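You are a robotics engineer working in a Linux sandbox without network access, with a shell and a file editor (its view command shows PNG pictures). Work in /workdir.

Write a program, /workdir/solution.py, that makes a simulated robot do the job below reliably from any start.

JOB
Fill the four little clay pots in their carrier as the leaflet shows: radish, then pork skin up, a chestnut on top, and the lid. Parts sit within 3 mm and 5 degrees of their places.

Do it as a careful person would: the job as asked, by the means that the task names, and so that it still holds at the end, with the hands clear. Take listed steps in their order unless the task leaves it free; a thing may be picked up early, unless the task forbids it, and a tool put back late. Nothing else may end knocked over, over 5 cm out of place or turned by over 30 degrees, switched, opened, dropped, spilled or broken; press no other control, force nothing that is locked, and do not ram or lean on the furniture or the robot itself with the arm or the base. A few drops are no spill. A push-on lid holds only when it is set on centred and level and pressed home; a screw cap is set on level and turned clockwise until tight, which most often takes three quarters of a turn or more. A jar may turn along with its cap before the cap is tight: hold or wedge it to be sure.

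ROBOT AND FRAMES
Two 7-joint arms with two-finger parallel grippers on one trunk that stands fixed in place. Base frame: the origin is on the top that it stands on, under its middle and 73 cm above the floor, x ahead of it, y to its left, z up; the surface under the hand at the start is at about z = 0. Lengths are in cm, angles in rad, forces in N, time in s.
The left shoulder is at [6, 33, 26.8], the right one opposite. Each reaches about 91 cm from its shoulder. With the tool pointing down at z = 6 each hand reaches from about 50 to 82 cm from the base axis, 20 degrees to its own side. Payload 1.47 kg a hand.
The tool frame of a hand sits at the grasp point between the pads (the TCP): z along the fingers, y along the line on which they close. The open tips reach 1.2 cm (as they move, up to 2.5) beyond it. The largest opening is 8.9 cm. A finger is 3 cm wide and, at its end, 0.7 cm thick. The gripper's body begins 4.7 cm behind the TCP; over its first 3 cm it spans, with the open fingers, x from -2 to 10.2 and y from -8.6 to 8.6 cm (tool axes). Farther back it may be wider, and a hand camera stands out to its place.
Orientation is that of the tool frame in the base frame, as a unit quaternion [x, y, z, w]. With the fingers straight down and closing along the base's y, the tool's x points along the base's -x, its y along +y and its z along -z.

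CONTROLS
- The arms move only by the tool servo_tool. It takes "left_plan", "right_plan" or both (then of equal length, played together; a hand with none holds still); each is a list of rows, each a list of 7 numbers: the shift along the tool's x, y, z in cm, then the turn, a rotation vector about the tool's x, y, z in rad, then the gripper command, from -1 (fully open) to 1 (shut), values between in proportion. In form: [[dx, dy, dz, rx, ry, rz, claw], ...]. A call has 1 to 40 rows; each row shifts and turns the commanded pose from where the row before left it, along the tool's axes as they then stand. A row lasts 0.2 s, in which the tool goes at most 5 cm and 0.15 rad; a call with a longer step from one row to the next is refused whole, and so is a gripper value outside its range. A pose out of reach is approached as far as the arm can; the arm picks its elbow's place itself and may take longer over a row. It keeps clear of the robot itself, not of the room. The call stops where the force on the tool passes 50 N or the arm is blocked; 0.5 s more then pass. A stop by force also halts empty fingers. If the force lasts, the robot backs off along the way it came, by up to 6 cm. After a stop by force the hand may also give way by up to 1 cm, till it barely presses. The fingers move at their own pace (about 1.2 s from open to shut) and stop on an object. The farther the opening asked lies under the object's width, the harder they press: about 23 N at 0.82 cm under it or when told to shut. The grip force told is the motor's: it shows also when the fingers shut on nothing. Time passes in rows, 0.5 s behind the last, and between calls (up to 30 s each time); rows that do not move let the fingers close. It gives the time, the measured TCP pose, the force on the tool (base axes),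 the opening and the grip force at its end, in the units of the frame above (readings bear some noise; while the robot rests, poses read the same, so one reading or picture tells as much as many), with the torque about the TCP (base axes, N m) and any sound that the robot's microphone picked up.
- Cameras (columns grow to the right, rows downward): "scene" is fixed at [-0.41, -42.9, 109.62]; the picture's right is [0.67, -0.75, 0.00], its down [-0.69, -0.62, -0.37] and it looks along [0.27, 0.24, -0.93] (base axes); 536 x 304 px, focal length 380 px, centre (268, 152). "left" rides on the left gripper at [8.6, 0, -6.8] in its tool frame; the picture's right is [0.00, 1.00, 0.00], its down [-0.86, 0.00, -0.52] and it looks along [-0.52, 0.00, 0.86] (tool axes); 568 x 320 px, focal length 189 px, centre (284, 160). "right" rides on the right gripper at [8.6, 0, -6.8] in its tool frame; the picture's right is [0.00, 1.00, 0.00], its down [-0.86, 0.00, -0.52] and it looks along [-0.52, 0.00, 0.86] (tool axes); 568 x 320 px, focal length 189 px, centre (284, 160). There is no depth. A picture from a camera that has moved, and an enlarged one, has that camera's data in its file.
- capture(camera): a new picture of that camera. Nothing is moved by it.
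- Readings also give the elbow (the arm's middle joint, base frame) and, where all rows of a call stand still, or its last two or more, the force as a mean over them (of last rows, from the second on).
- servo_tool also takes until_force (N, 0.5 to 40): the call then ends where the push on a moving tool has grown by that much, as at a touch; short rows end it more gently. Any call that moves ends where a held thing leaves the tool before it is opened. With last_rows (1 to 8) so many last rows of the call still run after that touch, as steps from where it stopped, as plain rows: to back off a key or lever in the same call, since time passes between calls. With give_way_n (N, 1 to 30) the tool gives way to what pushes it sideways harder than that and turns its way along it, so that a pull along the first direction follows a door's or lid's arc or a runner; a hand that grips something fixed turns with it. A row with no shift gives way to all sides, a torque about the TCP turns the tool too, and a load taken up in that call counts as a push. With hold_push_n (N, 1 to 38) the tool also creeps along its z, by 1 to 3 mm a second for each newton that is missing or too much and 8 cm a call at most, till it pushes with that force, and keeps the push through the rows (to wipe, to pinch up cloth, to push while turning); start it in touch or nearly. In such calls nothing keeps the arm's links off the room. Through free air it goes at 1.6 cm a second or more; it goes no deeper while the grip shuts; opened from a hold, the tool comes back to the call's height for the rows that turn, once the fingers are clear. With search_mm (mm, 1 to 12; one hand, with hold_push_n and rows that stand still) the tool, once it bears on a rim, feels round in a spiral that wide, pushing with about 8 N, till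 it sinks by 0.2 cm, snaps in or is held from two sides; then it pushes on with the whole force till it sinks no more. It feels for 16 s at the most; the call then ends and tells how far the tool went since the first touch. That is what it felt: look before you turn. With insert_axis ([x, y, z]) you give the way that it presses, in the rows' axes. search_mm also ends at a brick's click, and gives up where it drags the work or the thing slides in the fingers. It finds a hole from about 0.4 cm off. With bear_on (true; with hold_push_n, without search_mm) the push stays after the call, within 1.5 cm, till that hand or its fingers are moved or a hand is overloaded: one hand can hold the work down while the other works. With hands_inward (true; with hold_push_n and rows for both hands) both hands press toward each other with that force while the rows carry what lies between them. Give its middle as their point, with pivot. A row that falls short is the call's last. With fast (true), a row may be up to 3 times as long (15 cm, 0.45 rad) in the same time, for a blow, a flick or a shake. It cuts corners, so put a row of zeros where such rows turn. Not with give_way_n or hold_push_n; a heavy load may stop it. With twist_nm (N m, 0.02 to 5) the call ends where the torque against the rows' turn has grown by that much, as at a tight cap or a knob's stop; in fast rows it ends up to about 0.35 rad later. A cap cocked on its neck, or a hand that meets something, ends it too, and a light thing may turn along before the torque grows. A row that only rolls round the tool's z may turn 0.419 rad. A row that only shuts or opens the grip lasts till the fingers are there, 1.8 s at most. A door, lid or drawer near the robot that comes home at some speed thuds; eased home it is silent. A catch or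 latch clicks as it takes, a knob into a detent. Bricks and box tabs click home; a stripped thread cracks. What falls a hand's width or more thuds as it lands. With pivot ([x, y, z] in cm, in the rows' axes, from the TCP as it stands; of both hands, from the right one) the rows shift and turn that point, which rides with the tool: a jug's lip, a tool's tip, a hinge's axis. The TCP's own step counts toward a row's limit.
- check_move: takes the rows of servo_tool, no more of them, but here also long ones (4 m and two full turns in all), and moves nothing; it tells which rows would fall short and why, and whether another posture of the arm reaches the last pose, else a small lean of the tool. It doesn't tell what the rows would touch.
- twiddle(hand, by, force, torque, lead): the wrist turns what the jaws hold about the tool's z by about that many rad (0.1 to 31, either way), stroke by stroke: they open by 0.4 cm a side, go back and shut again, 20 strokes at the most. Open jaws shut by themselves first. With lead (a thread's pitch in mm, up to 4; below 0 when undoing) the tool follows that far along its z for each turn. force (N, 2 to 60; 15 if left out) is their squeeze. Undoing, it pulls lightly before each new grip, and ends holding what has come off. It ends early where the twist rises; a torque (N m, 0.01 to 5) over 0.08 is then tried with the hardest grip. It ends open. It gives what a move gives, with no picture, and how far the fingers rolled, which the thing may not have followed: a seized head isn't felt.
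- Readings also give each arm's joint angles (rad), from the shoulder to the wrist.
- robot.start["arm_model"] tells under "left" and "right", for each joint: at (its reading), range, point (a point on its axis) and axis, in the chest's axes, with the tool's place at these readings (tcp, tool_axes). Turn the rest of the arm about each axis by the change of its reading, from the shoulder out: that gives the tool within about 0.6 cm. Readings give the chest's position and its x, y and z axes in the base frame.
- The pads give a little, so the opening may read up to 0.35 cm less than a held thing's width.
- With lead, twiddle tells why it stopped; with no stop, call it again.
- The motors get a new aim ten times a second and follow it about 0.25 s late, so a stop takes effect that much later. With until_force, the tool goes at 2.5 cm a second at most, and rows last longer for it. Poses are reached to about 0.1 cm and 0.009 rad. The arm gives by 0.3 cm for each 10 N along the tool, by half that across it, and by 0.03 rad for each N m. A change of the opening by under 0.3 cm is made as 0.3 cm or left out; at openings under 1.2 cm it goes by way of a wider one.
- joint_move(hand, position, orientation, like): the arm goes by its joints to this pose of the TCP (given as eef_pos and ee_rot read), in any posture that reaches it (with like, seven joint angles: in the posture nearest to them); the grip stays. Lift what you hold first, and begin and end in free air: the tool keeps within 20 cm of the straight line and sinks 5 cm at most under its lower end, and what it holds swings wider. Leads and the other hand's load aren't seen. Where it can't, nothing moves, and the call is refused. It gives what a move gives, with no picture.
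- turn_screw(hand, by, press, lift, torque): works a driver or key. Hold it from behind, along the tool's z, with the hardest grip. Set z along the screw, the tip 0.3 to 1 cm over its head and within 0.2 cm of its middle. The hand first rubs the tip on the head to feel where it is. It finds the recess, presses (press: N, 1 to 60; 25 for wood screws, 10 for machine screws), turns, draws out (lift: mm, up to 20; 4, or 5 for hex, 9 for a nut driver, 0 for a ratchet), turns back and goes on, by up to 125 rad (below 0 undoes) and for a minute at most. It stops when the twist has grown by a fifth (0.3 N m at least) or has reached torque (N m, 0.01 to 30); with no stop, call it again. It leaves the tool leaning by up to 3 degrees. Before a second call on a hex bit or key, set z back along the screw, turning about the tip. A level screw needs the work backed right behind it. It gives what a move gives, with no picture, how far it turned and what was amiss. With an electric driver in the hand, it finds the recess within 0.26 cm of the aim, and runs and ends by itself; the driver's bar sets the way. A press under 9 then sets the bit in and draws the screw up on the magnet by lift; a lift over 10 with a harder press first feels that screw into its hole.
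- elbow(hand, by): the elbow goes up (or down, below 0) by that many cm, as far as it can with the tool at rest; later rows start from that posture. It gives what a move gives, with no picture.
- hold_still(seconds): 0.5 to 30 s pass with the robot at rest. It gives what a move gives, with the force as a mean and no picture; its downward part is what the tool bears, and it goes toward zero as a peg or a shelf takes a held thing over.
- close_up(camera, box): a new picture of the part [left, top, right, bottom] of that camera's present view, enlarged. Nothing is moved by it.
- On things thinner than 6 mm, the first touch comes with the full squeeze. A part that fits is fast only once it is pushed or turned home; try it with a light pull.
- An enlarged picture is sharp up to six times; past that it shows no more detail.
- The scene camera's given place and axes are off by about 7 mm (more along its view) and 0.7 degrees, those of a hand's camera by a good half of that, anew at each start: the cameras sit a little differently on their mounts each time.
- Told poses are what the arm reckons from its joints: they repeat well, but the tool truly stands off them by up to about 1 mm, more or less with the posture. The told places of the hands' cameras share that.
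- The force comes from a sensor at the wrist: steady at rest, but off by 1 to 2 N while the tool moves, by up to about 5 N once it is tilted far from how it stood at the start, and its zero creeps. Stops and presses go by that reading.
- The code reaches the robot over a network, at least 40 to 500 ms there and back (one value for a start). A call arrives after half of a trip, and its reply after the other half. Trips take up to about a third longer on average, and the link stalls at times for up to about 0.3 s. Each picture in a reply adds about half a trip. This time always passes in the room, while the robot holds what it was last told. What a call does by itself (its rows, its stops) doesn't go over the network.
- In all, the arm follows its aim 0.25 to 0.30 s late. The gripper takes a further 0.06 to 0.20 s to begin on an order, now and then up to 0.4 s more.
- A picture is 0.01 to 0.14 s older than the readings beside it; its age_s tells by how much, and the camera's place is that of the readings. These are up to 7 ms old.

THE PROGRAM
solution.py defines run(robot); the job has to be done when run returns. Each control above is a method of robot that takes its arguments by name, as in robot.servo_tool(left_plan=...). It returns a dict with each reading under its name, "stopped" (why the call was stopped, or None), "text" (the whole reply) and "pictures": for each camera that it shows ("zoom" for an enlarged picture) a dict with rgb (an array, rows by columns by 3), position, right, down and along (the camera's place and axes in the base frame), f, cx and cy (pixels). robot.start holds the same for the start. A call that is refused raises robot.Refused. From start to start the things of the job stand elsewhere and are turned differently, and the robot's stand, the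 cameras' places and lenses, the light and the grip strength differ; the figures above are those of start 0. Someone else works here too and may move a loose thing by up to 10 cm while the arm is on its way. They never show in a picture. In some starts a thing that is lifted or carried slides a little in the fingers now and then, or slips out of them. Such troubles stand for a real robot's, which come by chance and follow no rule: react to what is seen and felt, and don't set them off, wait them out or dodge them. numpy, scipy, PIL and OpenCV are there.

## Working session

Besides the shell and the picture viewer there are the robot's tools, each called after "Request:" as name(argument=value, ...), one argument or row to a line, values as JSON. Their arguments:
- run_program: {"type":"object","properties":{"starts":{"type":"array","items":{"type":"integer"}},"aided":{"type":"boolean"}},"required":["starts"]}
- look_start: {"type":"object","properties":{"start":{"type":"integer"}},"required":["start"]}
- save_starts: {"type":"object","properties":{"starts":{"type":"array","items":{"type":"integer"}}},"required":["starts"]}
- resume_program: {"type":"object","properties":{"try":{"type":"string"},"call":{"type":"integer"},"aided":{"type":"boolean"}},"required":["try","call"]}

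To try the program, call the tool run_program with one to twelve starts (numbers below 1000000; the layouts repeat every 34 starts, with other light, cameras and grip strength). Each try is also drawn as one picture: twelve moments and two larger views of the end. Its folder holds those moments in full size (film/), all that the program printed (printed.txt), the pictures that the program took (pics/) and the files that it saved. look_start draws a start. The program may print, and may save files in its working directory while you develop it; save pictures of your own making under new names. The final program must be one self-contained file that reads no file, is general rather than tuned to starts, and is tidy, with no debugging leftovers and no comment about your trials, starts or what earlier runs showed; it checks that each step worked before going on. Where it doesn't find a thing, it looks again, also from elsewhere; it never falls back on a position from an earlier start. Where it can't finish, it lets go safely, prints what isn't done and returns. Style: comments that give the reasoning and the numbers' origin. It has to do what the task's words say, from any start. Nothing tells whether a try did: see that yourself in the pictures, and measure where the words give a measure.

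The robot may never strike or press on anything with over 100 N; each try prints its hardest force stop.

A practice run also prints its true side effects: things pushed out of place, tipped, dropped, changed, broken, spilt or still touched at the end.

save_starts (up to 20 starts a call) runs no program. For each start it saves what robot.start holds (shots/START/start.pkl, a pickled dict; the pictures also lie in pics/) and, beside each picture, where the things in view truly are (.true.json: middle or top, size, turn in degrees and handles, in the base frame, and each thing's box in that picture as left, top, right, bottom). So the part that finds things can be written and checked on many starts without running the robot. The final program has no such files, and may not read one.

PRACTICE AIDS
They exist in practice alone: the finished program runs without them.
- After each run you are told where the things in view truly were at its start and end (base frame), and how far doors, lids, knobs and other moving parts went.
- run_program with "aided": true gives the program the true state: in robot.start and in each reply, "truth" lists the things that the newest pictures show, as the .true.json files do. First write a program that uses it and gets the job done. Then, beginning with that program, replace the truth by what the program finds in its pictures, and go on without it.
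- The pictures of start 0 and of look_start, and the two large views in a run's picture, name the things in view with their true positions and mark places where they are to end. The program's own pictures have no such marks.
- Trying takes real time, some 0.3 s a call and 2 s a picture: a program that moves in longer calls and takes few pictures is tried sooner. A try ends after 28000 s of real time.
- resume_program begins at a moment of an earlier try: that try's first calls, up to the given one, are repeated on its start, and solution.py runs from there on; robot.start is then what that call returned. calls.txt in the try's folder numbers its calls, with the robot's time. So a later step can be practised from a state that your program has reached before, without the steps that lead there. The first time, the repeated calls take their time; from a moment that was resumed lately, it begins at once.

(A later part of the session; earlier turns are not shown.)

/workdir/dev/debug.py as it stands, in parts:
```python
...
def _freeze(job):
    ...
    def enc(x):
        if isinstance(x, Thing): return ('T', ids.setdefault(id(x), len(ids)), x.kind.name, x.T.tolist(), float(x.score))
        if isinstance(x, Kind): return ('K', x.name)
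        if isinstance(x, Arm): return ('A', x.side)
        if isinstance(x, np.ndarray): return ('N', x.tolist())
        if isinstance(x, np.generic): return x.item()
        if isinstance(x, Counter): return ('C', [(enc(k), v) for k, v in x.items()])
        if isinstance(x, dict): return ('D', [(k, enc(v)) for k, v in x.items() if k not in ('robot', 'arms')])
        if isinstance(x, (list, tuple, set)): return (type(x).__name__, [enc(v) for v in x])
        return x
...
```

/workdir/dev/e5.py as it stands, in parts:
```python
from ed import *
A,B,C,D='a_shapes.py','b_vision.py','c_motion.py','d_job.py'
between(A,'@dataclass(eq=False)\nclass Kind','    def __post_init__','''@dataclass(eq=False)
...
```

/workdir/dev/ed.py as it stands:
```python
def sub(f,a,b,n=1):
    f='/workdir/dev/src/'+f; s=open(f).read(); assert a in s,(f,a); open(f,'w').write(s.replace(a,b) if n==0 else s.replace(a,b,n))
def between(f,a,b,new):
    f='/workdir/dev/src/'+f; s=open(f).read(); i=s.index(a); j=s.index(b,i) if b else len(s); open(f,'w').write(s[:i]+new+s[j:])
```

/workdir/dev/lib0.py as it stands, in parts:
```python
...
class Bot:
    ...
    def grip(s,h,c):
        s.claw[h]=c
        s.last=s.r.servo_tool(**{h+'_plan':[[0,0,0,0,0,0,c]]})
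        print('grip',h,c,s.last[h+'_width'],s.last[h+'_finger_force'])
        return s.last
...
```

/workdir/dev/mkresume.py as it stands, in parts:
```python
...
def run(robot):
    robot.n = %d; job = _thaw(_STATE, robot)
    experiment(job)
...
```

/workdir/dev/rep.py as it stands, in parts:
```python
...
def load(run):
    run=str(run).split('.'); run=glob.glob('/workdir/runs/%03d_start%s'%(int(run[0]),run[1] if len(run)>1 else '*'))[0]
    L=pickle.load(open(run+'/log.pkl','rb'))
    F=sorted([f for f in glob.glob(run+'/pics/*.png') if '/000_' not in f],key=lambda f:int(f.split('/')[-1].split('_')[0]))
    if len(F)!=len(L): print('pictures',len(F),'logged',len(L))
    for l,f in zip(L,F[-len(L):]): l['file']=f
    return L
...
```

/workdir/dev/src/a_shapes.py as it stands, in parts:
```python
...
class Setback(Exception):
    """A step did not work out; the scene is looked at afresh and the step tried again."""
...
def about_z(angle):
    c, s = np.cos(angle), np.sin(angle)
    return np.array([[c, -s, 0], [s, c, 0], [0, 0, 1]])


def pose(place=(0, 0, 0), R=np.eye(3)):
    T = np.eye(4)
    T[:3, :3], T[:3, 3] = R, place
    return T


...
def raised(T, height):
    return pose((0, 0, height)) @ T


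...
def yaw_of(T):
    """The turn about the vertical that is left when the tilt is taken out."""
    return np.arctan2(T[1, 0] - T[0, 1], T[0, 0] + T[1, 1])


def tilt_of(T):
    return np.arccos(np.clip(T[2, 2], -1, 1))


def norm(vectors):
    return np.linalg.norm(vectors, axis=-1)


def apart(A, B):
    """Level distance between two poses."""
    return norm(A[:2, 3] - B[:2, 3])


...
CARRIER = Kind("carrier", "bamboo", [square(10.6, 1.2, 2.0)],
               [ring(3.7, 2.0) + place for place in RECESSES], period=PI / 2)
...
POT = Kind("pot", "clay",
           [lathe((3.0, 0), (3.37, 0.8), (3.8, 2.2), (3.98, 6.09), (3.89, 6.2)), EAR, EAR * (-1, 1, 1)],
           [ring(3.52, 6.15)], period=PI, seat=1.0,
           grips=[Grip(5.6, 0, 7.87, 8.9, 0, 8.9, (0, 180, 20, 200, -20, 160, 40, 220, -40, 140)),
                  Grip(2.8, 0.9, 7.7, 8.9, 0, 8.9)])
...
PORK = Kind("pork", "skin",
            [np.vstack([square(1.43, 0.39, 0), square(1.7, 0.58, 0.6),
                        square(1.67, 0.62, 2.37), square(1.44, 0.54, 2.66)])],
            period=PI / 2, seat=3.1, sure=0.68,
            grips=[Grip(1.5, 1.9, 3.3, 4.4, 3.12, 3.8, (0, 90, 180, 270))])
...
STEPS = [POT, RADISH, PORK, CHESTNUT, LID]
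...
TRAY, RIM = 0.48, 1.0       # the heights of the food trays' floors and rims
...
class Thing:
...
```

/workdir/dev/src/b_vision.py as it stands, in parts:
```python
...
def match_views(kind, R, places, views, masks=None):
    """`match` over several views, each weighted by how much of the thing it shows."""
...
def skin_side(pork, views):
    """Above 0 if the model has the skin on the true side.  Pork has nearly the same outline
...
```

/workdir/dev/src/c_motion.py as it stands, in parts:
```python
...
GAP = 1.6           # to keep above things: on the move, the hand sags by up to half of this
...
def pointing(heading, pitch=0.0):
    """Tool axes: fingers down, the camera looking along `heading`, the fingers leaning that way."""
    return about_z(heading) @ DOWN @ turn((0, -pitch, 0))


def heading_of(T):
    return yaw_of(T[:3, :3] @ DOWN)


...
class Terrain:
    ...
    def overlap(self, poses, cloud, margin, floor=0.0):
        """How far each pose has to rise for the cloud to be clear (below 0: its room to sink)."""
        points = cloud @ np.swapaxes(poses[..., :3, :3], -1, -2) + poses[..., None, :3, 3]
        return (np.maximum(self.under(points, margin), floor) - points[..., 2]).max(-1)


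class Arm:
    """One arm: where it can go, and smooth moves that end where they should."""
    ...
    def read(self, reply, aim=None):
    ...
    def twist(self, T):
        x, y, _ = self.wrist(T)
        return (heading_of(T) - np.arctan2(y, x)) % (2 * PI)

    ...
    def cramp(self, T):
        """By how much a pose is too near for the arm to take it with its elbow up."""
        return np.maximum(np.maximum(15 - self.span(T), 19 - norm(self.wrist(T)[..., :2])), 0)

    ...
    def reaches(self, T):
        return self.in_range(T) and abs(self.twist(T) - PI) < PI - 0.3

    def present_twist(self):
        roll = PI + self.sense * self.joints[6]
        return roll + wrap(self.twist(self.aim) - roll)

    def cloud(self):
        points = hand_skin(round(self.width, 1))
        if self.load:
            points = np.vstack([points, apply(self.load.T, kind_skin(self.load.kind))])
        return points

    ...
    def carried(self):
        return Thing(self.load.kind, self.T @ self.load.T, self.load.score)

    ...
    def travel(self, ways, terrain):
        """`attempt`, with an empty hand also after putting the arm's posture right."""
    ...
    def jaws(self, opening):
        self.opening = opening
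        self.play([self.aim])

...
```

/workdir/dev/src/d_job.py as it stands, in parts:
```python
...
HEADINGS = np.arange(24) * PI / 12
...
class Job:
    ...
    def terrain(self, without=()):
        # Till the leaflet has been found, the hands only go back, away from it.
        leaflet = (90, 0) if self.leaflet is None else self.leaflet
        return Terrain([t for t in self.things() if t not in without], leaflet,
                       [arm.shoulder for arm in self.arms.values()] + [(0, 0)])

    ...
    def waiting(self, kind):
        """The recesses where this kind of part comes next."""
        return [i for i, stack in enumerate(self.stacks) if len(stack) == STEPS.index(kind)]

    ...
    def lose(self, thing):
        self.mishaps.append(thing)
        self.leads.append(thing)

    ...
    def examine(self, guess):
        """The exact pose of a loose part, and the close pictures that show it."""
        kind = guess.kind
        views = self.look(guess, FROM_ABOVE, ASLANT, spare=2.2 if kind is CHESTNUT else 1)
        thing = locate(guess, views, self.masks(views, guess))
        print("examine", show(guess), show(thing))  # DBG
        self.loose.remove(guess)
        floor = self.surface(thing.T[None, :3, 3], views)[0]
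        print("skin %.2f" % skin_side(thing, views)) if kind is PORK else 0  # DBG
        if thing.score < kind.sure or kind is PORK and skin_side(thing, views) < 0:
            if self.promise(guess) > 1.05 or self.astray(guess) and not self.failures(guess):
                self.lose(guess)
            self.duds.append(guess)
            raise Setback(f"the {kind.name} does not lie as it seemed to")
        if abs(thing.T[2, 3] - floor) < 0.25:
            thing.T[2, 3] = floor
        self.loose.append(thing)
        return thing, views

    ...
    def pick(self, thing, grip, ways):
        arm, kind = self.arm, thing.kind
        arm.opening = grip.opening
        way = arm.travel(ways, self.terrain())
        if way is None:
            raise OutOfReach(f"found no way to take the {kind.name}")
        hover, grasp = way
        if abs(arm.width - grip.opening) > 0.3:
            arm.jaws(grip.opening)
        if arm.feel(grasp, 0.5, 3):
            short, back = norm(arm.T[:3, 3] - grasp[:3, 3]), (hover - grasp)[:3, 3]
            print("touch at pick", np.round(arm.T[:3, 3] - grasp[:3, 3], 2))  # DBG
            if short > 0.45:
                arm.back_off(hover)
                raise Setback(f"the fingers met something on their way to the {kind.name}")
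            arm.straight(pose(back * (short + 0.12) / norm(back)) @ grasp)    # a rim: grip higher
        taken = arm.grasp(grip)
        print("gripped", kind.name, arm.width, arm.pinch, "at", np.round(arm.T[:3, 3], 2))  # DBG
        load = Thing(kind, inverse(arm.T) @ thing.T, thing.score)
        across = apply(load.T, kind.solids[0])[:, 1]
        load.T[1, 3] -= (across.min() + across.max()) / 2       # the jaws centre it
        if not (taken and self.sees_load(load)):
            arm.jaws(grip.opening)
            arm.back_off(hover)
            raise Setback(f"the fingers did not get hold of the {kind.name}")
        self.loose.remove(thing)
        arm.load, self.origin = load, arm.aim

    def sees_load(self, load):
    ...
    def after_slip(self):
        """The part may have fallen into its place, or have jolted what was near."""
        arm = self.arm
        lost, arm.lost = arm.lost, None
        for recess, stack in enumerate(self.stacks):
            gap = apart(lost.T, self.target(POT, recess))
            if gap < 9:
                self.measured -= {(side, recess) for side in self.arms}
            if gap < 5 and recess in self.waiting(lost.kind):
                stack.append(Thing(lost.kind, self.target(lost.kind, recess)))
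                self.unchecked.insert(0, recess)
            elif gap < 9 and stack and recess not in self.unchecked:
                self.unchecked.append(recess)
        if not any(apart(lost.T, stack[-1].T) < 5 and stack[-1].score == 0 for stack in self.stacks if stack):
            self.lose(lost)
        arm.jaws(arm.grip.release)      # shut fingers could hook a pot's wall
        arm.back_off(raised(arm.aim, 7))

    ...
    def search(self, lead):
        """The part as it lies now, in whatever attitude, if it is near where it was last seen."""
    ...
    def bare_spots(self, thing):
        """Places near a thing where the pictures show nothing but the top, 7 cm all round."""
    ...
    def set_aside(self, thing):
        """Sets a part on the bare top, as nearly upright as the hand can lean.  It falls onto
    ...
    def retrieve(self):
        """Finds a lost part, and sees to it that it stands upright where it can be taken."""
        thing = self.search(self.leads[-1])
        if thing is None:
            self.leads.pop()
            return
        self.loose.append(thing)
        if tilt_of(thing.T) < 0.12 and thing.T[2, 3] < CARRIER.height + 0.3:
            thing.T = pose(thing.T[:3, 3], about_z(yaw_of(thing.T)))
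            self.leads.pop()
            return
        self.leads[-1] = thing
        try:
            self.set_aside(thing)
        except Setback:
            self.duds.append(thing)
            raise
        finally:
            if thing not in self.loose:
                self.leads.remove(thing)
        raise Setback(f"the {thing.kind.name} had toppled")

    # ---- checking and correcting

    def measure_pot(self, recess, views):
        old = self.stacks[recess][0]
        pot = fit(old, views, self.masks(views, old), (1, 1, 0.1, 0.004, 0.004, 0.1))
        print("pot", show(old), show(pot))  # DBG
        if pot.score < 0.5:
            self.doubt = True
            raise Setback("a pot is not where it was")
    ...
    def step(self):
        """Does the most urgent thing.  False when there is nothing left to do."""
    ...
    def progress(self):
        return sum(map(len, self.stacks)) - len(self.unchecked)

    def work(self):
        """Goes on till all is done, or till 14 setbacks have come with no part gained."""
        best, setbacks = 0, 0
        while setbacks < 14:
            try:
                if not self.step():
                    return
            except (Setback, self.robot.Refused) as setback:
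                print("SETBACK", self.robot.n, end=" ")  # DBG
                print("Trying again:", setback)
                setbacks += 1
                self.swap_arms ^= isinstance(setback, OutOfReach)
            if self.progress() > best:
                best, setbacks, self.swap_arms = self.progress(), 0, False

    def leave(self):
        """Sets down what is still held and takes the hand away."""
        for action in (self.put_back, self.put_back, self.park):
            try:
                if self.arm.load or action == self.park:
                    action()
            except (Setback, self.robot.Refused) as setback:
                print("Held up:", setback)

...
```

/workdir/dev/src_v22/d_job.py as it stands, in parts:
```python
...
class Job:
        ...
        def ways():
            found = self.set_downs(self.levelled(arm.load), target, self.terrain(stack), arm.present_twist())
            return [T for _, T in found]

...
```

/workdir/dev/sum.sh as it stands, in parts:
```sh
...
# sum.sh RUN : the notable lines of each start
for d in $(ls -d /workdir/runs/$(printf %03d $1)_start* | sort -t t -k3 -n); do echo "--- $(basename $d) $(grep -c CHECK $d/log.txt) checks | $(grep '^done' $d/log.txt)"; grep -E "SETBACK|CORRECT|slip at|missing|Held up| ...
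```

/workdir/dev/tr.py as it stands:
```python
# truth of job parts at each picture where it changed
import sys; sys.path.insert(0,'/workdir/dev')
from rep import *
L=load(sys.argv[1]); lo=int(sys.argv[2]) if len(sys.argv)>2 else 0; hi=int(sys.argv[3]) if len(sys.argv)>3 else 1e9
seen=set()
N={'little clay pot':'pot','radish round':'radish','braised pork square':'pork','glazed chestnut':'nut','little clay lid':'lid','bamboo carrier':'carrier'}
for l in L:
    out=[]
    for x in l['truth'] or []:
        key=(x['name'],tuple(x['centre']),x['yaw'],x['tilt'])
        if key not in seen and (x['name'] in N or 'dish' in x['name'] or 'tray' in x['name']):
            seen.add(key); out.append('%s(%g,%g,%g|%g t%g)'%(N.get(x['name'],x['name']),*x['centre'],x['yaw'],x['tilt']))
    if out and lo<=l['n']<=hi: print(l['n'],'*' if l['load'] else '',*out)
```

```bash
cd /workdir/dev; cat > e6.py <<'E'
from ed import *
A,B,C,D='a_shapes.py','b_vision.py','c_motion.py','d_job.py'
between(D,'''        for recess, stack in enumerate(self.stacks):
            gap = apart(lost.T''','        arm.jaws(arm.grip.release)      # shut','''        near = [i for i in range(4) if apart(lost.T, self.target(POT, i)) < 9]
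        self.measured -= set(itertools.product(self.arms, near))
        self.unchecked += [i for i in near if self.stacks[i] and i not in self.unchecked]
        below = [i for i in self.waiting(lost.kind) if apart(lost.T, self.target(POT, i)) < 5]
        if below:
            self.stacks[below[0]].append(Thing(lost.kind, self.target(lost.kind, below[0])))
            self.unchecked = below + [i for i in self.unchecked if i not in below]
            self.mishaps.append(lost)
        else:
            self.lose(lost)
''')
between(D,'        thing = self.search(self.leads[-1])','    # ---- checking','''        thing = self.search(self.leads[-1])
        self.leads.pop()
        if thing is None:
            return
        self.loose.append(thing)
        if tilt_of(thing.T) < 0.12 and thing.T[2, 3] < CARRIER.height + 0.3:
            thing.T = pose(thing.T[:3, 3], about_z(yaw_of(thing.T)))
            return
        self.lose(thing)        # till it is in the hand
        try:
            self.set_aside(thing)
        except Setback:
            self.duds.append(thing)
            raise

''')
sub(D,'''        self.loose.remove(thing)
        arm.load, self.origin''','''        self.loose.remove(thing)
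        self.leads = [lead for lead in self.leads if lead is not thing]
        arm.load, self.origin''')
sub(D,'''                self.set_aside(thing)
                raise Setback(f"the {kind.name} lay out of the way")
''','''                return self.set_aside(thing)
''')
between(D,'        """Goes on till all is done','    def leave','''        """Goes on till all is done, or till 30 steps have been taken with no part gained."""
        best, steps = 0, 0
        while steps < 30:
            try:
                if not self.step():
                    return
            except (Setback, self.robot.Refused) as setback:
                print("SETBACK", self.robot.n, end=" ")  # DBG
                print("Trying again:", setback)
                self.swap_arms ^= isinstance(setback, OutOfReach)
            steps += 1
            if self.progress() > best:
                best, steps, self.swap_arms = self.progress(), 0, False

''')
sub(D,'''        print("skin %.2f" % skin_side(thing, views)) if kind is PORK else 0  # DBG
''','''        print("   skin %.2f" % skin_side(thing, views) if kind is PORK else "  ", "match %.2f floor %.2f" % (match_views(kind, thing.T[:3, :3], thing.T[None, :3, 3], views)[0][0], thing.T[2, 3] - floor))  # DBG
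''')
E
PYTHONPATH=. python3 e6.py
sed -i "s/        if isinstance(x, Kind): return ('K', x.name)/        if isinstance(x, Kind): return ('K', x.name)\n        if isinstance(x, Grip): return None/" debug.py
cat > thaw.py <<'E'
def _thaw(state, robot, read=False):
    K = {k.name: k for k in STEPS + [CARRIER]}; made = {}
    arms = {s: Arm.__new__(Arm) for s in ('left', 'right')}
    def dec(x):
        if not isinstance(x, tuple): return x
        if x[0] == 'T': return made.setdefault(x[1], Thing(K[x[2]], np.array(x[3]), x[4]))
        if x[0] == 'K': return K[x[1]]
        if x[0] == 'A': return arms[x[1]]
        if x[0] == 'N': return np.array(x[1])
        if x[0] == 'C': return Counter({dec(k): v for k, v in x[1]})
        if x[0] == 'D': return {k: dec(v) for k, v in x[1]}
        return dict(list=list, tuple=tuple, set=set)[x[0]](dec(v) for v in x[1])
    d = dec(state); init = Arm.__init__; Arm.__init__ = lambda *a: None
    job = Job(robot); Arm.__init__ = init
    job.__dict__.update(d['job']); job.arms = arms
    if d['job'].get('lead'): job.leads.append(job.lead)
    for s, a in arms.items():
        a.__dict__.update(d[s]); a.robot = robot
        t = a.load or a.lost; a.grip = t and t.kind.grips[0]
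        if read: a.read(robot.start, a.aim)
    return job
E
sed -i 's/job = _thaw(_STATE, robot)/job = _thaw(_STATE, robot, True)/' mkresume.py
cat > drops.py <<'E'


# dev only: my own test drops, to get toppled parts
_put = Job.put
_DONE = Counter()
def _put2(self, recess):
    arm = self.arm; kind = arm.load.kind
    rng = np.random.default_rng(int(abs(self.carrier.T[0, 3]) * 1000) + self.robot.n)
    _DONE[kind] += 1
    mode = _PLAN.get((kind.name, _DONE[kind]))
    if mode:
        target = self.target(kind, recess); terrain = self.terrain(); ways = []
        out = (target - self.carrier.T)[:3, 3] * (1, 1, 0); out = about_z(rng.uniform(-0.8, 0.8)) @ out / norm(out)
        if mode == 'rim':
            d = rng.uniform(*dict(pot=(2, 6), lid=(2, 5)).get(kind.name, (3.7, 4.6)))
            for h in np.r_[heading_of(arm.aim), HEADINGS]:
                R = about_z(h - heading_of(arm.aim)) @ arm.aim[:3, :3]
                T = pose(target[:3, 3] + d * out - R @ arm.load.T[:3, 3], R)
                T = raised(T, terrain.overlap(T, arm.cloud(), 0.8, RIM) + GAP)
                if arm.reaches(T): ways.append([T])
        else:
            spot = self.bare_spots(arm.carried())[0] if False else self.origin[:3, 3] * (1, 1, 0)
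            for h in HEADINGS[::2]:
                T = pose(spot, pointing(h, -mode)); T = pose(spot - T[:3, :3] @ arm.load.middle, T[:3, :3])
                T = raised(T, terrain.overlap(T, arm.cloud(), 0.8, RIM) + 1.0)
                if arm.reaches(T) and not arm.cramp(T): ways.append([T])
            ways.sort(key=lambda w: abs(arm.twist(w[0]) - arm.present_twist()))
        if arm.travel(ways, terrain):
            print('DROP', kind.name, mode, self.robot.n, np.round(arm.carried().middle, 1))
            arm.jaws(arm.grip.opening)
    return _put(self, recess)
Job.put = _put2
E
cat drops.py > _x.py; cat >> _x.py <<'E'
_PLAN = {('pot',2):'rim',('radish',2):'rim',('pork',2):1.15,('chestnut',2):'rim',('lid',2):'rim'}
E
./build.sh dev _x.py; sed -i 's/SETBACK|CORRECT/DROP|search|closer|aside [a-z]*\\(|SETBACK|CORRECT/' sum.sh; cat sum.sh
```

```text
#!/bin/bash
# sum.sh RUN : the notable lines of each start
for d in $(ls -d /workdir/runs/$(printf %03d $1)_start* | sort -t t -k3 -n); do echo "--- $(basename $d) $(grep -c CHECK $d/log.txt) checks | $(grep '^done' $d/log.txt)"; grep -E "DROP|search|closer|aside [a-z]*\(|SETBACK|CORRECT|slip at|missing|Held up|Error|ALARM|SOUND|Not done" $d/log.txt | cut -c1-130 | head -${2:-8}; done
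```

Request:
run_program(
  starts=[26,30,27,9],
  aided=true,
)

```text
start 26: the program ran to its end; ended at 581 s after 354 calls; force stops 0; side effects: none; picture: runs/035_start26/film.png
truly, at the start (base frame, cm): bamboo carrier middle [24.2, -19.2, 1.0], turned -87.0 degrees; little clay pot middle [15.3, -1.5, 3.1], turned -10.0 degrees; radish round middle [43.0, 13.3, 1.3], turned -90.0 degrees; braised pork square middle [44.3, -19.6, 1.8], turned -86.0 degrees; glazed chestnut middle [29.9, -57.6, 1.4], turned -86.0 degrees; little clay lid middle [17.7, -36.8, 1.9], turned -103.0 degrees; little clay pot middle [10.3, 10.9, 3.1], turned 77.0 degrees; radish round middle [43.0, 6.1, 1.3], turned -90.0 degrees; braised pork square middle [44.3, -26.2, 1.8], turned -96.0 degrees; glazed chestnut middle [35.8, -57.3, 1.4], turned -36.0 degrees; little clay pot middle [31.5, 0.7, 3.1], turned 0.0 degrees; radish round middle [43.0, -1.1, 1.3], turned -90.0 degrees; braised pork square middle [44.3, -32.8, 1.8], turned -88.0 degrees; glazed chestnut middle [41.8, -56.8, 1.4], turned 14.0 degrees; little clay lid middle [17.7, -68.5, 1.9], turned 147.0 degrees; little clay pot middle [29.8, 14.5, 3.1], turned -48.0 degrees
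truly, at the end (base frame, cm): bamboo carrier middle [24.2, -19.2, 1.0], turned -87.0 degrees; little clay pot middle [29.7, -24.2, 4.1], turned -87.0 degrees; radish round middle [43.0, 13.3, 1.3], turned -90.0 degrees; braised pork square middle [44.3, -19.6, 1.8], turned -86.0 degrees; glazed chestnut middle [29.9, -57.6, 1.4], turned -86.0 degrees; little clay lid middle [17.7, -36.8, 1.9], turned -103.0 degrees; little clay pot middle [29.0, -13.8, 4.1], turned 91.0 degrees; radish round middle [43.0, 6.1, 1.3], turned -90.0 degrees; braised pork square middle [44.3, -26.2, 1.8], turned -96.0 degrees; glazed chestnut middle [35.8, -57.3, 1.4], turned -36.0 degrees; little clay lid middle [17.5, -50.4, 1.9], turned -20.0 degrees; little clay pot middle [19.3, -24.8, 4.1], turned -87.0 degrees; radish round middle [30.4, 4.6, 2.1], turned -61.0 degrees; braised pork square middle [44.3, -32.8, 1.8], turned -88.0 degrees; glazed chestnut middle [41.8, -56.8, 1.4], turned 14.0 degrees; little clay lid middle [17.7, -68.5, 1.9], turned 147.0 degrees
done [1, 2, 1, 1] time 580.9 | real 982 s

start 30: the program ran to its end; ended at 1090 s after 733 calls; force stops 8, the hardest at 50 N; side effects: none; picture: runs/035_start30/film.png
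truly, at the start (base frame, cm): bamboo carrier middle [28.5, -4.4, 1.0], turned -94.0 degrees; little clay pot middle [23.8, 14.1, 3.1], turned -20.0 degrees; radish round middle [48.0, 28.3, 1.3], turned -90.0 degrees; braised pork square middle [48.4, -5.7, 1.8], turned -89.0 degrees; glazed chestnut middle [20.3, -51.0, 1.4], turned -76.0 degrees; little clay lid middle [23.2, -30.6, 1.9], turned -59.0 degrees; radish round middle [48.0, 21.1, 1.3], turned -90.0 degrees; braised pork square middle [48.1, -12.3, 1.8], turned -99.0 degrees; glazed chestnut middle [26.1, -49.6, 1.4], turned -26.0 degrees; little clay lid middle [57.7, -40.2, 1.9], turned -83.0 degrees; little clay pot middle [36.9, 13.3, 3.1], turned 0.0 degrees; radish round middle [48.0, 13.9, 1.3], turned -90.0 degrees; braised pork square middle [47.8, -18.9, 1.8], turned -91.0 degrees; glazed chestnut middle [31.9, -48.1, 1.4], turned 24.0 degrees; little clay lid middle [35.7, -22.2, 1.9], turned -86.0 degrees; little clay pot middle [36.8, 27.1, 3.1], turned 106.0 degrees
truly, at the end (base frame, cm): bamboo carrier middle [28.5, -4.4, 1.0], turned -94.0 degrees; little clay pot middle [33.4, -10.0, 4.1], turned 86.0 degrees; radish round middle [34.1, 0.4, 2.4], turned -136.0 degrees; braised pork square middle [47.8, -4.8, 2.2], turned 148.0 degrees; glazed chestnut middle [20.3, -51.0, 1.4], turned -76.0 degrees; little clay lid middle [23.2, -30.6, 1.9], turned -59.0 degrees; little clay pot middle [23.0, -9.3, 4.1], turned 89.0 degrees; radish round middle [23.6, 1.1, 2.4], turned -132.0 degrees; braised pork square middle [23.6, 1.1, 4.4], turned -4.0 degrees; glazed chestnut middle [26.1, -49.6, 1.4], turned -26.0 degrees; little clay lid middle [57.7, -40.2, 1.9], turned -83.0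 degrees; little clay pot middle [34.0, 0.4, 4.1], turned 86.0 degrees; braised pork square middle [23.0, -9.2, 4.4], turned -93.0 degrees; glazed chestnut middle [31.9, -48.1, 1.4], turned 24.0 degrees; little clay lid middle [35.7, -22.2, 1.9], turned -86.0 degrees; little clay pot middle [23.6, 1.1, 4.1], turned 86.0 degrees
done [2, 3, 3, 3] time 1089.6 | real 1123 s

start 27: the program ran to its end; ended at 1869 s after 1093 calls; force stops 2, the hardest at 57 N; side effects: none; picture: runs/035_start27/film.png
truly, at the start (base frame, cm): bamboo carrier middle [25.6, -4.2, 1.0], turned -91.0 degrees; little clay pot middle [13.5, 12.6, 3.1], turned -6.0 degrees; radish round middle [43.0, 28.3, 1.3], turned -90.0 degrees; braised pork square middle [44.3, -4.6, 1.8], turned -86.0 degrees; glazed chestnut middle [20.9, -44.6, 1.4], turned -90.0 degrees; little clay pot middle [17.4, 24.2, 3.1], turned -88.0 degrees; radish round middle [43.0, 21.1, 1.3], turned -90.0 degrees; braised pork square middle [44.3, -11.2, 1.8], turned -96.0 degrees; glazed chestnut middle [26.9, -44.7, 1.4], turned -40.0 degrees; little clay lid middle [3.0, -44.3, 1.9], turned 155.0 degrees; little clay pot middle [29.5, 13.3, 3.1], turned -5.0 degrees; radish round middle [43.0, 13.9, 1.3], turned -90.0 degrees; braised pork square middle [44.3, -17.8, 1.8], turned -88.0 degrees; glazed chestnut middle [32.9, -44.6, 1.4], turned 10.0 degrees; little clay lid middle [33.0, -32.2, 1.9], turned -104.0 degrees; little clay pot middle [31.8, 27.2, 3.1], turned -2.0 degrees
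truly, at the end (base frame, cm): bamboo carrier middle [25.6, -4.2, 1.0], turned -91.0 degrees; little clay pot middle [20.4, 0.9, 4.1], turned 89.0 degrees; glazed chestnut middle [20.9, -44.6, 1.4], turned -90.0 degrees; braised pork square middle [42.6, -11.9, 2.2], turned -14.0 degrees; glazed chestnut middle [26.9, -44.7, 1.4], turned -40.0 degrees; little clay lid middle [3.0, -44.3, 1.9], turned 155.0 degrees; radish round middle [35.8, -16.4, 1.7], turned 171.0 degrees; glazed chestnut middle [32.9, -44.6, 1.4], turned 10.0 degrees; little clay lid middle [33.0, -32.2, 1.9], turned -104.0 degrees; glazed chestnut middle [38.7, -44.5, 1.4], turned 60.0 degrees; little clay lid middle [48.7, -51.8, 1.9], turned 74.0 degrees
done [2, 3, 3, 3] time 1869.4 | real 1813 s

start 9: the program ran to its end; ended at 2165 s after 1454 calls; force stops 0; side effects: none; picture: runs/035_start9/film.png
truly, at the start (base frame, cm): bamboo carrier middle [31.8, -11.7, 1.0], turned -90.0 degrees; little clay pot middle [17.3, 6.5, 3.1], turned -10.0 degrees; radish round middle [48.0, 23.3, 1.3], turned -90.0 degrees; braised pork square middle [49.3, -9.6, 1.8], turned -86.0 degrees; glazed chestnut middle [28.1, -54.7, 1.4], turned -84.0 degrees; little clay lid middle [22.8, -29.5, 1.9], turned -89.0 degrees; radish round middle [48.0, 16.1, 1.3], turned -90.0 degrees; braised pork square middle [49.3, -16.2, 1.8], turned -96.0 degrees; glazed chestnut middle [34.0, -54.2, 1.4], turned -34.0 degrees; little clay lid middle [29.7, -40.4, 1.9], turned -69.0 degrees; little clay pot middle [31.1, 5.9, 3.1], turned -1.0 degrees; radish round middle [48.0, 8.9, 1.3], turned -90.0 degrees; braised pork square middle [49.3, -22.8, 1.8], turned -88.0 degrees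; glazed chestnut middle [40.0, -53.5, 1.4], turned 16.0 degrees; little clay lid middle [38.3, -28.4, 1.9], turned -84.0 degrees; little clay pot middle [31.4, 16.0, 3.1], turned 3.0 degrees
truly, at the end (base frame, cm): bamboo carrier middle [31.8, -11.7, 1.0], turned -90.0 degrees; little clay pot middle [37.1, -6.5, 4.1], turned 90.0 degrees; radish round middle [37.1, -6.5, 2.4], turned -132.0 degrees; braised pork square middle [26.6, -16.9, 4.4], turned -90.0 degrees; glazed chestnut middle [28.1, -54.7, 1.4], turned -84.0 degrees; little clay lid middle [22.8, -29.5, 1.9], turned -89.0 degrees; little clay pot middle [26.6, -6.4, 4.1], turned -90.0 degrees; radish round middle [26.6, -6.5, 2.4], turned -129.0 degrees; braised pork square middle [22.0, 10.1, 1.3], turned -90.0 degrees; glazed chestnut middle [34.0, -54.2, 1.4], turned -34.0 degrees; little clay lid middle [29.7, -40.4, 1.9], turned -69.0 degrees; little clay pot middle [37.1, -16.8, 4.1], turned 90.0 degrees; radish round middle [42.6, -23.8, 2.2], turned -169.0 degrees; braised pork square middle [26.7, -6.5, 4.4], turned -89.0 degrees; glazed chestnut middle [40.0, -53.5, 1.4], turned 16.0 degrees; little clay lid middle [38.3, -28.4, 1.9], turned -84.0 degrees
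done [2, 3, 2, 3] time 2164.5 | real 2227 s
```

```bash
cd /workdir/dev; ./sum.sh 35 32
```

```text
--- 035_start9 0 checks | done [2, 3, 2, 3] time 2164.5
DROP pot rim 118 [ 22.7 -18.7   6.7]
slip at [ 22.7 -18.7   6.7] 8.88 0.1 None
SETBACK 119 Trying again: the pot slipped out of the fingers
missing pot(26.57,-16.04,1.11|-90 t4 s0.22)
SETBACK 127 Trying again: the pot is not in its place
search pot(22.50,-18.50,2.00|-90 t0 s0.79) pot(22.75,-18.64,2.08|-11 t0 s0.81) 707
closer pot(22.78,-18.65,2.09|-11 t0 s0.76) 1077
placed pot(26.90,-16.71,1.06|-90 t0 s0.88) shift 0.21 yaw 0.0 CORRECT
DROP radish rim 284 [ 39.8 -19.8   9.7]
slip at [ 39.8 -19.8   9.7] 5.4 0.1 None
SETBACK 285 Trying again: the radish slipped out of the fingers
DROP pork 1.15 393 [ 49.3 -16.2   9.6]
slip at [ 49.3 -16.2   9.6] 4.37 0.1 None
SETBACK 394 Trying again: the pork slipped out of the fingers
search pork(49.93,-17.24,9.02|-60 t66 s0.84) pork(48.02,-23.00,3.46|107 t74 s0.51) 189
closer pork(48.05,-23.05,3.39|103 t75 s0.49) 295
SETBACK 454 Trying again: the pork does not lie as it seemed to
search pork(48.00,-7.50,0.48|-90 t0 s0.88) pork(47.88,-8.52,1.53|92 t73 s0.74) 216
closer pork(48.02,-7.47,3.63|107 t164 s0.67) 324
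SETBACK 482 Trying again: the fingers met something on their way to the pork
search pork(48.00,-7.50,0.48|-90 t0 s0.87) pork(47.89,-8.52,1.53|-89 t73 s0.75) 216
closer pork(48.00,-7.45,3.57|104 t164 s0.65) 324
SETBACK 512 Trying again: the fingers met something on their way to the pork
search pork(48.00,-7.50,0.48|-90 t0 s0.86) pork(47.87,-8.54,1.54|-178 t73 s0.71) 216
closer pork(48.00,-7.43,3.61|-167 t165 s0.66) 324
aside pork(48.00,-7.43,3.61|-167 t165 s0.66) pitch 2.79 [16.          8.33025141  0.        ]
search pork(16.00,8.00,0.00|-90 t0 s0.57) pork(16.25,8.21,2.66|-9 t176 s0.68) 216
closer pork(16.33,8.15,2.66|-65 t178 s0.66) 324
aside pork(16.33,8.15,2.66|-65 t178 s0.66) pitch 2.79 [22.         10.33025141  0.        ]
search pork(22.00,10.00,0.00|-90 t0 s0.80) pork(21.98,10.10,2.71|-96 t178 s0.68) 216
closer pork(22.01,10.13,2.71|73 t179 s0.65) 324
aside pork(22.01,10.13,2.71|73 t179 s0.65) pitch 2.62 [16.          8.33025141  0.        ]
--- 035_start26 1 checks | done [1, 2, 1, 1] time 580.9
slip at [ 19.6 -10.5   6.7] 3.84 2.1 stopped in row 18 (left hand): the held thing left the tool; the commanded pose is now the me
SETBACK 179 Trying again: the pot slipped out of the fingers
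missing pot(19.30,-14.44,1.01|-97 t1 s0.29)
SETBACK 187 Trying again: the pot is not in its place
search pot(21.50,-4.45,0.00|-87 t0 s0.88) pot(21.58,-4.35,0.05|-82 t0 s0.79) 739
closer pot(21.60,-4.35,0.06|-82 t0 s0.79) 1135
DROP radish rim 274 [ 14.7 -12.5   9.5]
slip at [ 14.7 -12.5   9.5] 5.45 0.0 None
SETBACK 275 Trying again: the radish slipped out of the fingers
missing radish(18.30,-14.49,1.60|-96 t0 s0.55)
SETBACK 281 Trying again: the radish is not in its place
search radish(18.75,-14.38,1.60|-87 t0 s0.00) radish(9.13,-10.19,2.05|147 t76 s0.82) 181
closer radish(9.14,-10.20,2.08|113 t77 s0.83) 289
aside radish(9.14,-10.20,2.08|113 t77 s0.83) pitch 1.22 [28.          2.72610416  0.        ]
search radish(27.41,2.45,2.44|150 t104 s0.83) radish(28.55,2.91,2.09|174 t80 s0.89) 216
closer radish(28.54,2.92,2.09|-81 t80 s0.89) 324
aside radish(28.54,2.92,2.09|-81 t80 s0.89) pitch 1.05 [30.          4.72610416  0.        ]
SETBACK 354 Trying again: found no way to look round a lost part
SETBACK 354 Trying again: could not park the left arm
SETBACK 354 Trying again: could not park the left arm
SETBACK 354 Trying again: could not park the left arm
SETBACK 354 Trying again: could not park the left arm
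SETBACK 354 Trying again: could not park the left arm
SETBACK 354 Trying again: could not park the left arm
SETBACK 354 Trying again: could not park the left arm
SETBACK 354 Trying again: could not park the left arm
SETBACK 354 Trying again: could not park the left arm
SETBACK 354 Trying again: could not park the left arm
SETBACK 354 Trying again: could not park the left arm
SETBACK 354 Trying again: could not park the left arm
SETBACK 354 Trying again: could not park the left arm
SETBACK 354 Trying again: could not park the left arm
--- 035_start27 0 checks | done [2, 3, 3, 3] time 1869.4
DROP pot rim 120 [ 32.5 -11.4   8.6]
slip at [ 32.5 -11.4   8.7] 8.88 0.1 None
SETBACK 121 Trying again: the pot slipped out of the fingers
missing pot(30.98,-9.56,1.08|-90 t3 s0.51)
SETBACK 129 Trying again: the pot is not in its place
search pot(31.50,-10.06,1.00|-91 t0 s0.70) pot(32.32,-11.43,2.13|176 t21 s0.65) 665
closer pot(32.33,-11.43,2.14|176 t21 s0.67) 1042
aside pot(32.33,-11.43,2.14|176 t21 s0.67) pitch -0.35 [32.         13.71578907  0.        ]
search pot(35.50,12.44,0.00|-91 t0 s0.84) pot(35.27,12.50,0.08|-23 t0 s0.67) 731
closer pot(35.25,12.51,0.08|-20 t0 s0.74) 1125
placed pot(30.64,0.97,1.07|-91 t0 s0.82) shift 0.20 yaw 0.2 CORRECT
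DROP radish rim 325 [ 33.2 -12.6   9.7]
slip at [ 33.2 -12.6   9.7] 5.43 0.1 None
SETBACK 326 Trying again: the radish slipped out of the fingers
placed radish(30.47,-9.94,1.60|-80 t0 s0.60) shift 0.45 yaw 0.0 CORRECT
placed radish(30.27,-9.47,1.60|-71 t0 s0.64) shift 0.46 yaw 0.0 CORRECT
placed radish(30.34,-9.58,1.60|-83 t0 s0.64) shift 0.36 yaw 0.0 CORRECT
placed radish(30.38,-9.51,1.60|-90 t0 s0.65) shift 0.34 yaw 0.0 CORRECT
placed radish(30.38,-9.45,1.60|-96 t0 s0.70) shift 0.35 yaw 0.0 CORRECT
DROP pork 1.15 473 [ 44.2 -11.4   4.5]
slip at [ 44.2 -11.4   4.5] 4.37 0.0 None
SETBACK 474 Trying again: the pork slipped out of the fingers
search pork(44.50,-12.06,0.48|-91 t0 s0.41) pork(44.50,-11.00,2.24|-29 t89 s0.59) 216
closer pork(44.49,-10.98,2.26|-29 t91 s0.58) 324
search pork(44.82,-10.31,4.00|-30 t66 s0.86) pork(43.02,-18.26,3.21|-77 t80 s0.49) 173
closer pork(43.03,-18.17,3.07|-73 t79 s0.52) 283
placed pork(20.23,-9.35,3.10|-91 t0 s0.80) shift 0.26 yaw 0.4 CORRECT
placed pork(30.64,0.28,3.10|-88 t0 s0.70) shift 0.54 yaw 2.5 CORRECT
SETBACK 602 Trying again: the pork does not lie as it seemed to
SETBACK 610 Trying again: the right arm did not get there (stopped in row 17 (right hand): the force on the tool passed its limit 
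search pork(55.50,-19.56,0.00|-91 t0 s0.54) pork(50.68,-22.73,0.20|-89 t18 s0.42) 112
SETBACK 625 Trying again: the right arm did not get there (stopped in row 22 (right hand): the force on the tool passed its limit 
--- 035_start30 0 checks | done [2, 3, 3, 3] time 1089.6
DROP pot rim 121 [ 17.6 -11.7   6.7]
slip at [ 17.6 -11.7   6.8] 8.88 0.0 None
SETBACK 122 Trying again: the pot slipped out of the fingers
search pot(17.50,-11.60,2.00|-94 t0 s0.84) pot(17.60,-11.80,2.08|179 t0 s0.85) 722
closer pot(17.59,-11.80,2.08|179 t0 s0.83) 1069
DROP radish rim 266 [ 35.  -13.4   9.6]
slip at [ 35.  -13.4   9.6] 5.35 0.1 None
SETBACK 267 Trying again: the radish slipped out of the fingers
missing radish(33.65,-9.97,1.60|-85 t0 s0.46)
SETBACK 273 Trying again: the radish is not in its place
search radish(33.37,-9.98,1.60|-94 t0 s0.00) radish(34.95,-13.48,7.26|-63 t2 s0.83) 216
closer radish(34.94,-13.47,7.26|-28 t1 s0.86) 324
aside radish(34.94,-13.47,7.26|-28 t1 s0.86) pitch 0.00 [34.         17.55872713  0.        ]
search radish(34.00,17.40,0.00|-94 t0 s0.71) radish(33.98,17.49,0.07|74 t2 s0.95) 216
closer radish(33.98,17.50,0.07|73 t1 s0.96) 324
DROP pork 1.15 460 [48.4 -5.7  6. ]
slip at [48.4 -5.7  6. ] 4.41 0.0 None
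SETBACK 461 Trying again: the pork slipped out of the fingers
search pork(48.97,-6.78,5.45|-60 t66 s0.75) pork(48.43,-5.90,1.95|-146 t81 s0.56) 216
closer pork(48.40,-5.85,2.23|32 t89 s0.59) 324
SETBACK 550 Trying again: the right arm did not get there (stopped in row 35 (right hand): the force on the tool passed its limit 
SETBACK 558 Trying again: the right arm did not get there (stopped in row 26 (right hand): the force on the tool passed its limit 
SETBACK 569 Trying again: the right arm did not get there (stopped in row 29 (right hand): the force on the tool passed its limit 
SETBACK 577 Trying again: the right arm did not get there (None)
SETBACK 585 Trying again: the right arm did not get there (stopped in row 29 (right hand): the force on the tool passed its limit 
SETBACK 593 Trying again: the right arm did not get there (None)
SETBACK 595 Trying again: the right arm did not get there (None)
SETBACK 603 Trying again: the right arm did not get there (stopped in row 29 (right hand): the force on the tool passed its limit 
SETBACK 611 Trying again: the right arm did not get there (None)
SETBACK 613 Trying again: the right arm did not get there (None)
SETBACK 621 Trying again: the right arm did not get there (stopped in row 29 (right hand): the force on the tool passed its limit 
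SETBACK 629 Trying again: the right arm did not get there (None)
```

```bash
cd /workdir/dev; grep -n "" ../runs/035_start30/log.txt | sed -n '/DROP pork/,$p' | cut -c1-250 | head -60; sed -n '545,552p' ../runs/035_start30/calls.txt | cut -c1-400; ls ../runs/035_start30 ../runs/035_start30/film
```

```text
151:DROP pork 1.15 460 [48.4 -5.7  6. ]
152:slip at [48.4 -5.7  6. ] 4.41 0.0 None
153:SETBACK 461 Trying again: the pork slipped out of the fingers
154:search pork(48.97,-6.78,5.45|-60 t66 s0.75) pork(48.43,-5.90,1.95|-146 t81 s0.56) 216
155:closer pork(48.40,-5.85,2.23|32 t89 s0.59) 324
156:== pork 486 696.1
157:stays 0.74
158:examine pork(48.50,-19.10,0.48|-93 t0 s0.93) pork(47.75,-18.90,0.44|-90 t0 s0.78)
159:   skin 0.15 match 0.96 floor -0.04
160:gripped pork 3.32 4.9 at [ 47.72 -18.93   3.83]
161:held pork [-0.29  0.    0.28] score 0.79
162:stays 0.73
163:touch False [ 0.04  0.04 -0.  ]
164:pot pot(22.98,-9.32,1.08|-91 t0 s0.86) pot(22.99,-9.31,1.08|-91 t0 s0.94)
165:raw pork(22.96,-9.22,3.13|-92 t0 s0.82)
166:placed pork(22.96,-9.22,3.10|-92 t0 s0.82) shift 0.10 yaw 1.4 
167:== pork 510 730.9
168:stays 0.76
169:pot pot(33.92,0.42,1.08|-94 t0 s0.89) pot(33.91,0.40,1.11|-94 t0 s0.91)
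170:examine pork(47.50,-25.60,0.48|-94 t0 s0.94) pork(47.43,-25.49,0.50|-94 t0 s0.79)
171:   skin 0.09 match 0.96 floor 0.02
172:gripped pork 3.32 3.9 at [ 47.43 -25.45   3.83]
173:held pork [-0.37  0.    0.33] score 0.72
174:stays 0.70
175:touch False [-0.   -0.01  0.08]
176:pot pot(33.91,0.40,1.11|-94 t0 s0.89) pot(33.92,0.43,1.12|-94 t0 s0.93)
177:raw pork(33.97,0.51,2.03|-93 t0 s0.79)
178:placed pork(33.99,0.56,3.10|-93 t0 s0.79) shift 0.15 yaw 0.9 
179:== pork 539 770.5
180:stays 0.76
181:pot pot(33.35,-9.95,1.07|-94 t0 s0.88) pot(33.37,-9.96,1.11|-94 t0 s0.95)
182:SETBACK 550 Trying again: the right arm did not get there (stopped in row 35 (right hand): the force on the tool passed its limit at 50 N (the readings are from after the stop); the commanded pose is now the measured one)
183:== pork 550 787.2
184:stays 0.74
185:SETBACK 558 Trying again: the right arm did not get there (stopped in row 26 (right hand): the force on the tool passed its limit at 50 N (the readings are from after the stop); the commanded pose is now the measured one)
186:== pork 558 799.4
187:stays 0.75
188:SETBACK 569 Trying again: the right arm did not get there (stopped in row 29 (right hand): the force on the tool passed its limit at 50 N (the readings are from after the stop); the commanded pose is now the measured one)
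189:== pork 569 816.3
190:stays 0.77
191:SETBACK 577 Trying again: the right arm did not get there (None)
192:== pork 577 830.9
193:stays 0.76
194:SETBACK 585 Trying again: the right arm did not get there (stopped in row 29 (right hand): the force on the tool passed its limit at 50 N (the readings are from after the stop); the commanded pose is now the measured one)
195:== pork 585 844.9
196:stays 0.74
197:SETBACK 593 Trying again: the right arm did not get there (None)
198:== pork 593 859.1
199:SETBACK 595 Trying again: the right arm did not get there (None)
200:== pork 595 862.4
201:stays 0.74
202:SETBACK 603 Trying again: the right arm did not get there (stopped in row 29 (right hand): the force on the tool passed its limit at 50 N (the readings are from after the stop); the commanded pose is now the measured one)
203:== pork 603 874.6
204:stays 0.73
205:SETBACK 611 Trying again: the right arm did not get there (None)
206:== pork 611 888.8
207:SETBACK 613 Trying again: the right arm did not get there (None)
208:== pork 613 892.1
209:stays 0.71
210:SETBACK 621 Trying again: the right arm did not get there (stopped in row 29 (right hand): the force on the tool passed its limit at 50 N (the readings are from after the stop); the commanded pose is now the measured one)
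545 776.2 s close_up
546 776.5 s check_move
547 779.3 s servo_tool
548 779.4 s close_up
549 779.7 s check_move
550 787.2 s servo_tool
551 787.7 s check_move
552 790.2 s servo_tool
../runs/035_start30:
calls.txt
film
film.png
log.pkl
log.txt
pics
printed.txt
solution.py
states.pkl

../runs/035_start30/film:
00_0s.png
01_40s.png
02_82s.png
03_119s.png
04_181s.png
05_256s.png
06_398s.png
07_549s.png
08_713s.png
09_834s.png
10_980s.png
11_1090s.png
```

```bash
cd /workdir/dev; grep -n "" ../runs/035_start26/log.txt | sed -n '/DROP radish/,$p' | cut -c1-250 | head -32; python3 tr.py 35.26 270 400; echo; grep -n "" ../runs/035_start9/log.txt | sed -n '/DROP radish/,$p' | cut -c1-200 | head -22;  python3 tr.py 35.9 280 520
```

```text
85:DROP radish rim 274 [ 14.7 -12.5   9.5]
86:slip at [ 14.7 -12.5   9.5] 5.45 0.0 None
87:SETBACK 275 Trying again: the radish slipped out of the fingers
88:pot pot(18.79,-14.40,1.04|-87 t0 s0.91) pot(18.76,-14.37,1.01|-87 t0 s0.96)
89:raw radish(18.31,-14.49,1.85|-96 t0 s0.55)
90:missing radish(18.30,-14.49,1.60|-96 t0 s0.55)
91:SETBACK 281 Trying again: the radish is not in its place
92:search radish(18.75,-14.38,1.60|-87 t0 s0.00) radish(9.13,-10.19,2.05|147 t76 s0.82) 181
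93:closer radish(9.14,-10.20,2.08|113 t77 s0.83) 289
94:gripped radish 4.13 11.4 at [ 10.41 -10.22   3.58]
95:held radish [-0.2   0.01  0.25] score 0.77
96:aside radish(9.14,-10.20,2.08|113 t77 s0.83) pitch 1.22 [28.          2.72610416  0.        ]
97:search radish(27.41,2.45,2.44|150 t104 s0.83) radish(28.55,2.91,2.09|174 t80 s0.89) 216
98:closer radish(28.54,2.92,2.09|-81 t80 s0.89) 324
99:gripped radish 4.15 3.9 at [27.27  2.04  3.51]
100:held radish [-0.2  -0.01  0.17] score 0.90
101:aside radish(28.54,2.92,2.09|-81 t80 s0.89) pitch 1.05 [30.          4.72610416  0.        ]
102:SETBACK 354 Trying again: found no way to look round a lost part
103:SETBACK 354 Trying again: could not park the left arm
104:SETBACK 354 Trying again: could not park the left arm
105:SETBACK 354 Trying again: could not park the left arm
106:SETBACK 354 Trying again: could not park the left arm
107:SETBACK 354 Trying again: could not park the left arm
108:SETBACK 354 Trying again: could not park the left arm
109:SETBACK 354 Trying again: could not park the left arm
110:SETBACK 354 Trying again: could not park the left arm
111:SETBACK 354 Trying again: could not park the left arm
112:SETBACK 354 Trying again: could not park the left arm
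113:SETBACK 354 Trying again: could not park the left arm
114:SETBACK 354 Trying again: could not park the left arm
115:SETBACK 354 Trying again: could not park the left arm
116:SETBACK 354 Trying again: could not park the left arm
272  radish(42.9,-1.2,1.3|-90 t0)
281  radish(9.9,-10.2,2.2|-77 t75)
312  radish(9.9,-10.4,2.2|-76 t76)
321  radish(28,2.6,2.2|-76 t101)
349  radish(28,2.5,2.1|-75 t100)

89:DROP radish rim 284 [ 39.8 -19.8   9.7]
90:slip at [ 39.8 -19.8   9.7] 5.4 0.1 None
91:SETBACK 285 Trying again: the radish slipped out of the fingers
92:pot pot(37.12,-16.73,1.06|-90 t0 s0.90) pot(37.13,-16.71,1.04|-90 t0 s0.94)
93:raw radish(37.23,-16.71,5.24|-85 t0 s0.96)
94:placed radish(37.15,-16.69,1.60|-85 t0 s0.96) shift 0.08 yaw 0.0 
95:== radish 291 407.8
96:stays 0.74
97:examine radish(48.00,16.00,0.48|-90 t0 s0.82) radish(48.06,16.22,0.55|-85 t0 s0.97)
98:   match 0.94 floor 0.07
99:gripped radish 4.12 3.6 at [48.06 16.16  3.63]
100:held radish [-0.19 -0.01  0.16] score 0.68
101:stays 0.77
102:touch False [-0.01 -0.05  0.05]
103:pot pot(26.71,-6.30,1.06|-90 t0 s0.82) pot(26.73,-6.31,1.08|-90 t0 s0.92)
104:raw radish(26.68,-6.35,0.04|-91 t0 s1.00)
105:placed radish(26.71,-6.37,1.60|-91 t0 s1.00) shift 0.07 yaw 0.0 
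106:== radish 315 439.7
107:stays 0.78
108:examine radish(48.00,23.50,0.48|-90 t0 s0.87) radish(48.06,23.41,0.54|-97 t0 s0.93)
109:   match 0.96 floor 0.06
110:gripped radish 4.2 5.4 at [48.09 23.41  3.7 ]
282  radish(48.1,8.9,1.3|-90 t0)
291  radish(42.6,-23.8,2.2|-169 t109)
305  radish(48.1,16.1,1.3|-90 t0)
308 * radish(26.7,-6.5,9.7|-130 t0)
315  radish(26.6,-6.5,2.4|-129 t0)
329  radish(48.1,23.3,1.3|-90 t0)
332 * radish(37.1,-6.5,9.4|-132 t0)
339  radish(37.1,-6.5,2.4|-132 t0)
367 * pork(26.7,-16.9,10.1|-90 t0)
374  pork(26.6,-16.9,4.4|-90 t0)
391  pork(49.3,-16.2,1.8|-95 t0)
400  pork(48.8,-15.2,2.2|-134 t90)
432  pork(48.8,-15.2,2.2|-163 t90) pork(49.3,-22.8,1.8|-87 t0)
435 * pork(48,-7.1,2.2|89 t164) pork(26.6,-6.4,9.8|-90 t0)
442  pork(26.7,-6.5,4.4|-89 t0)
```

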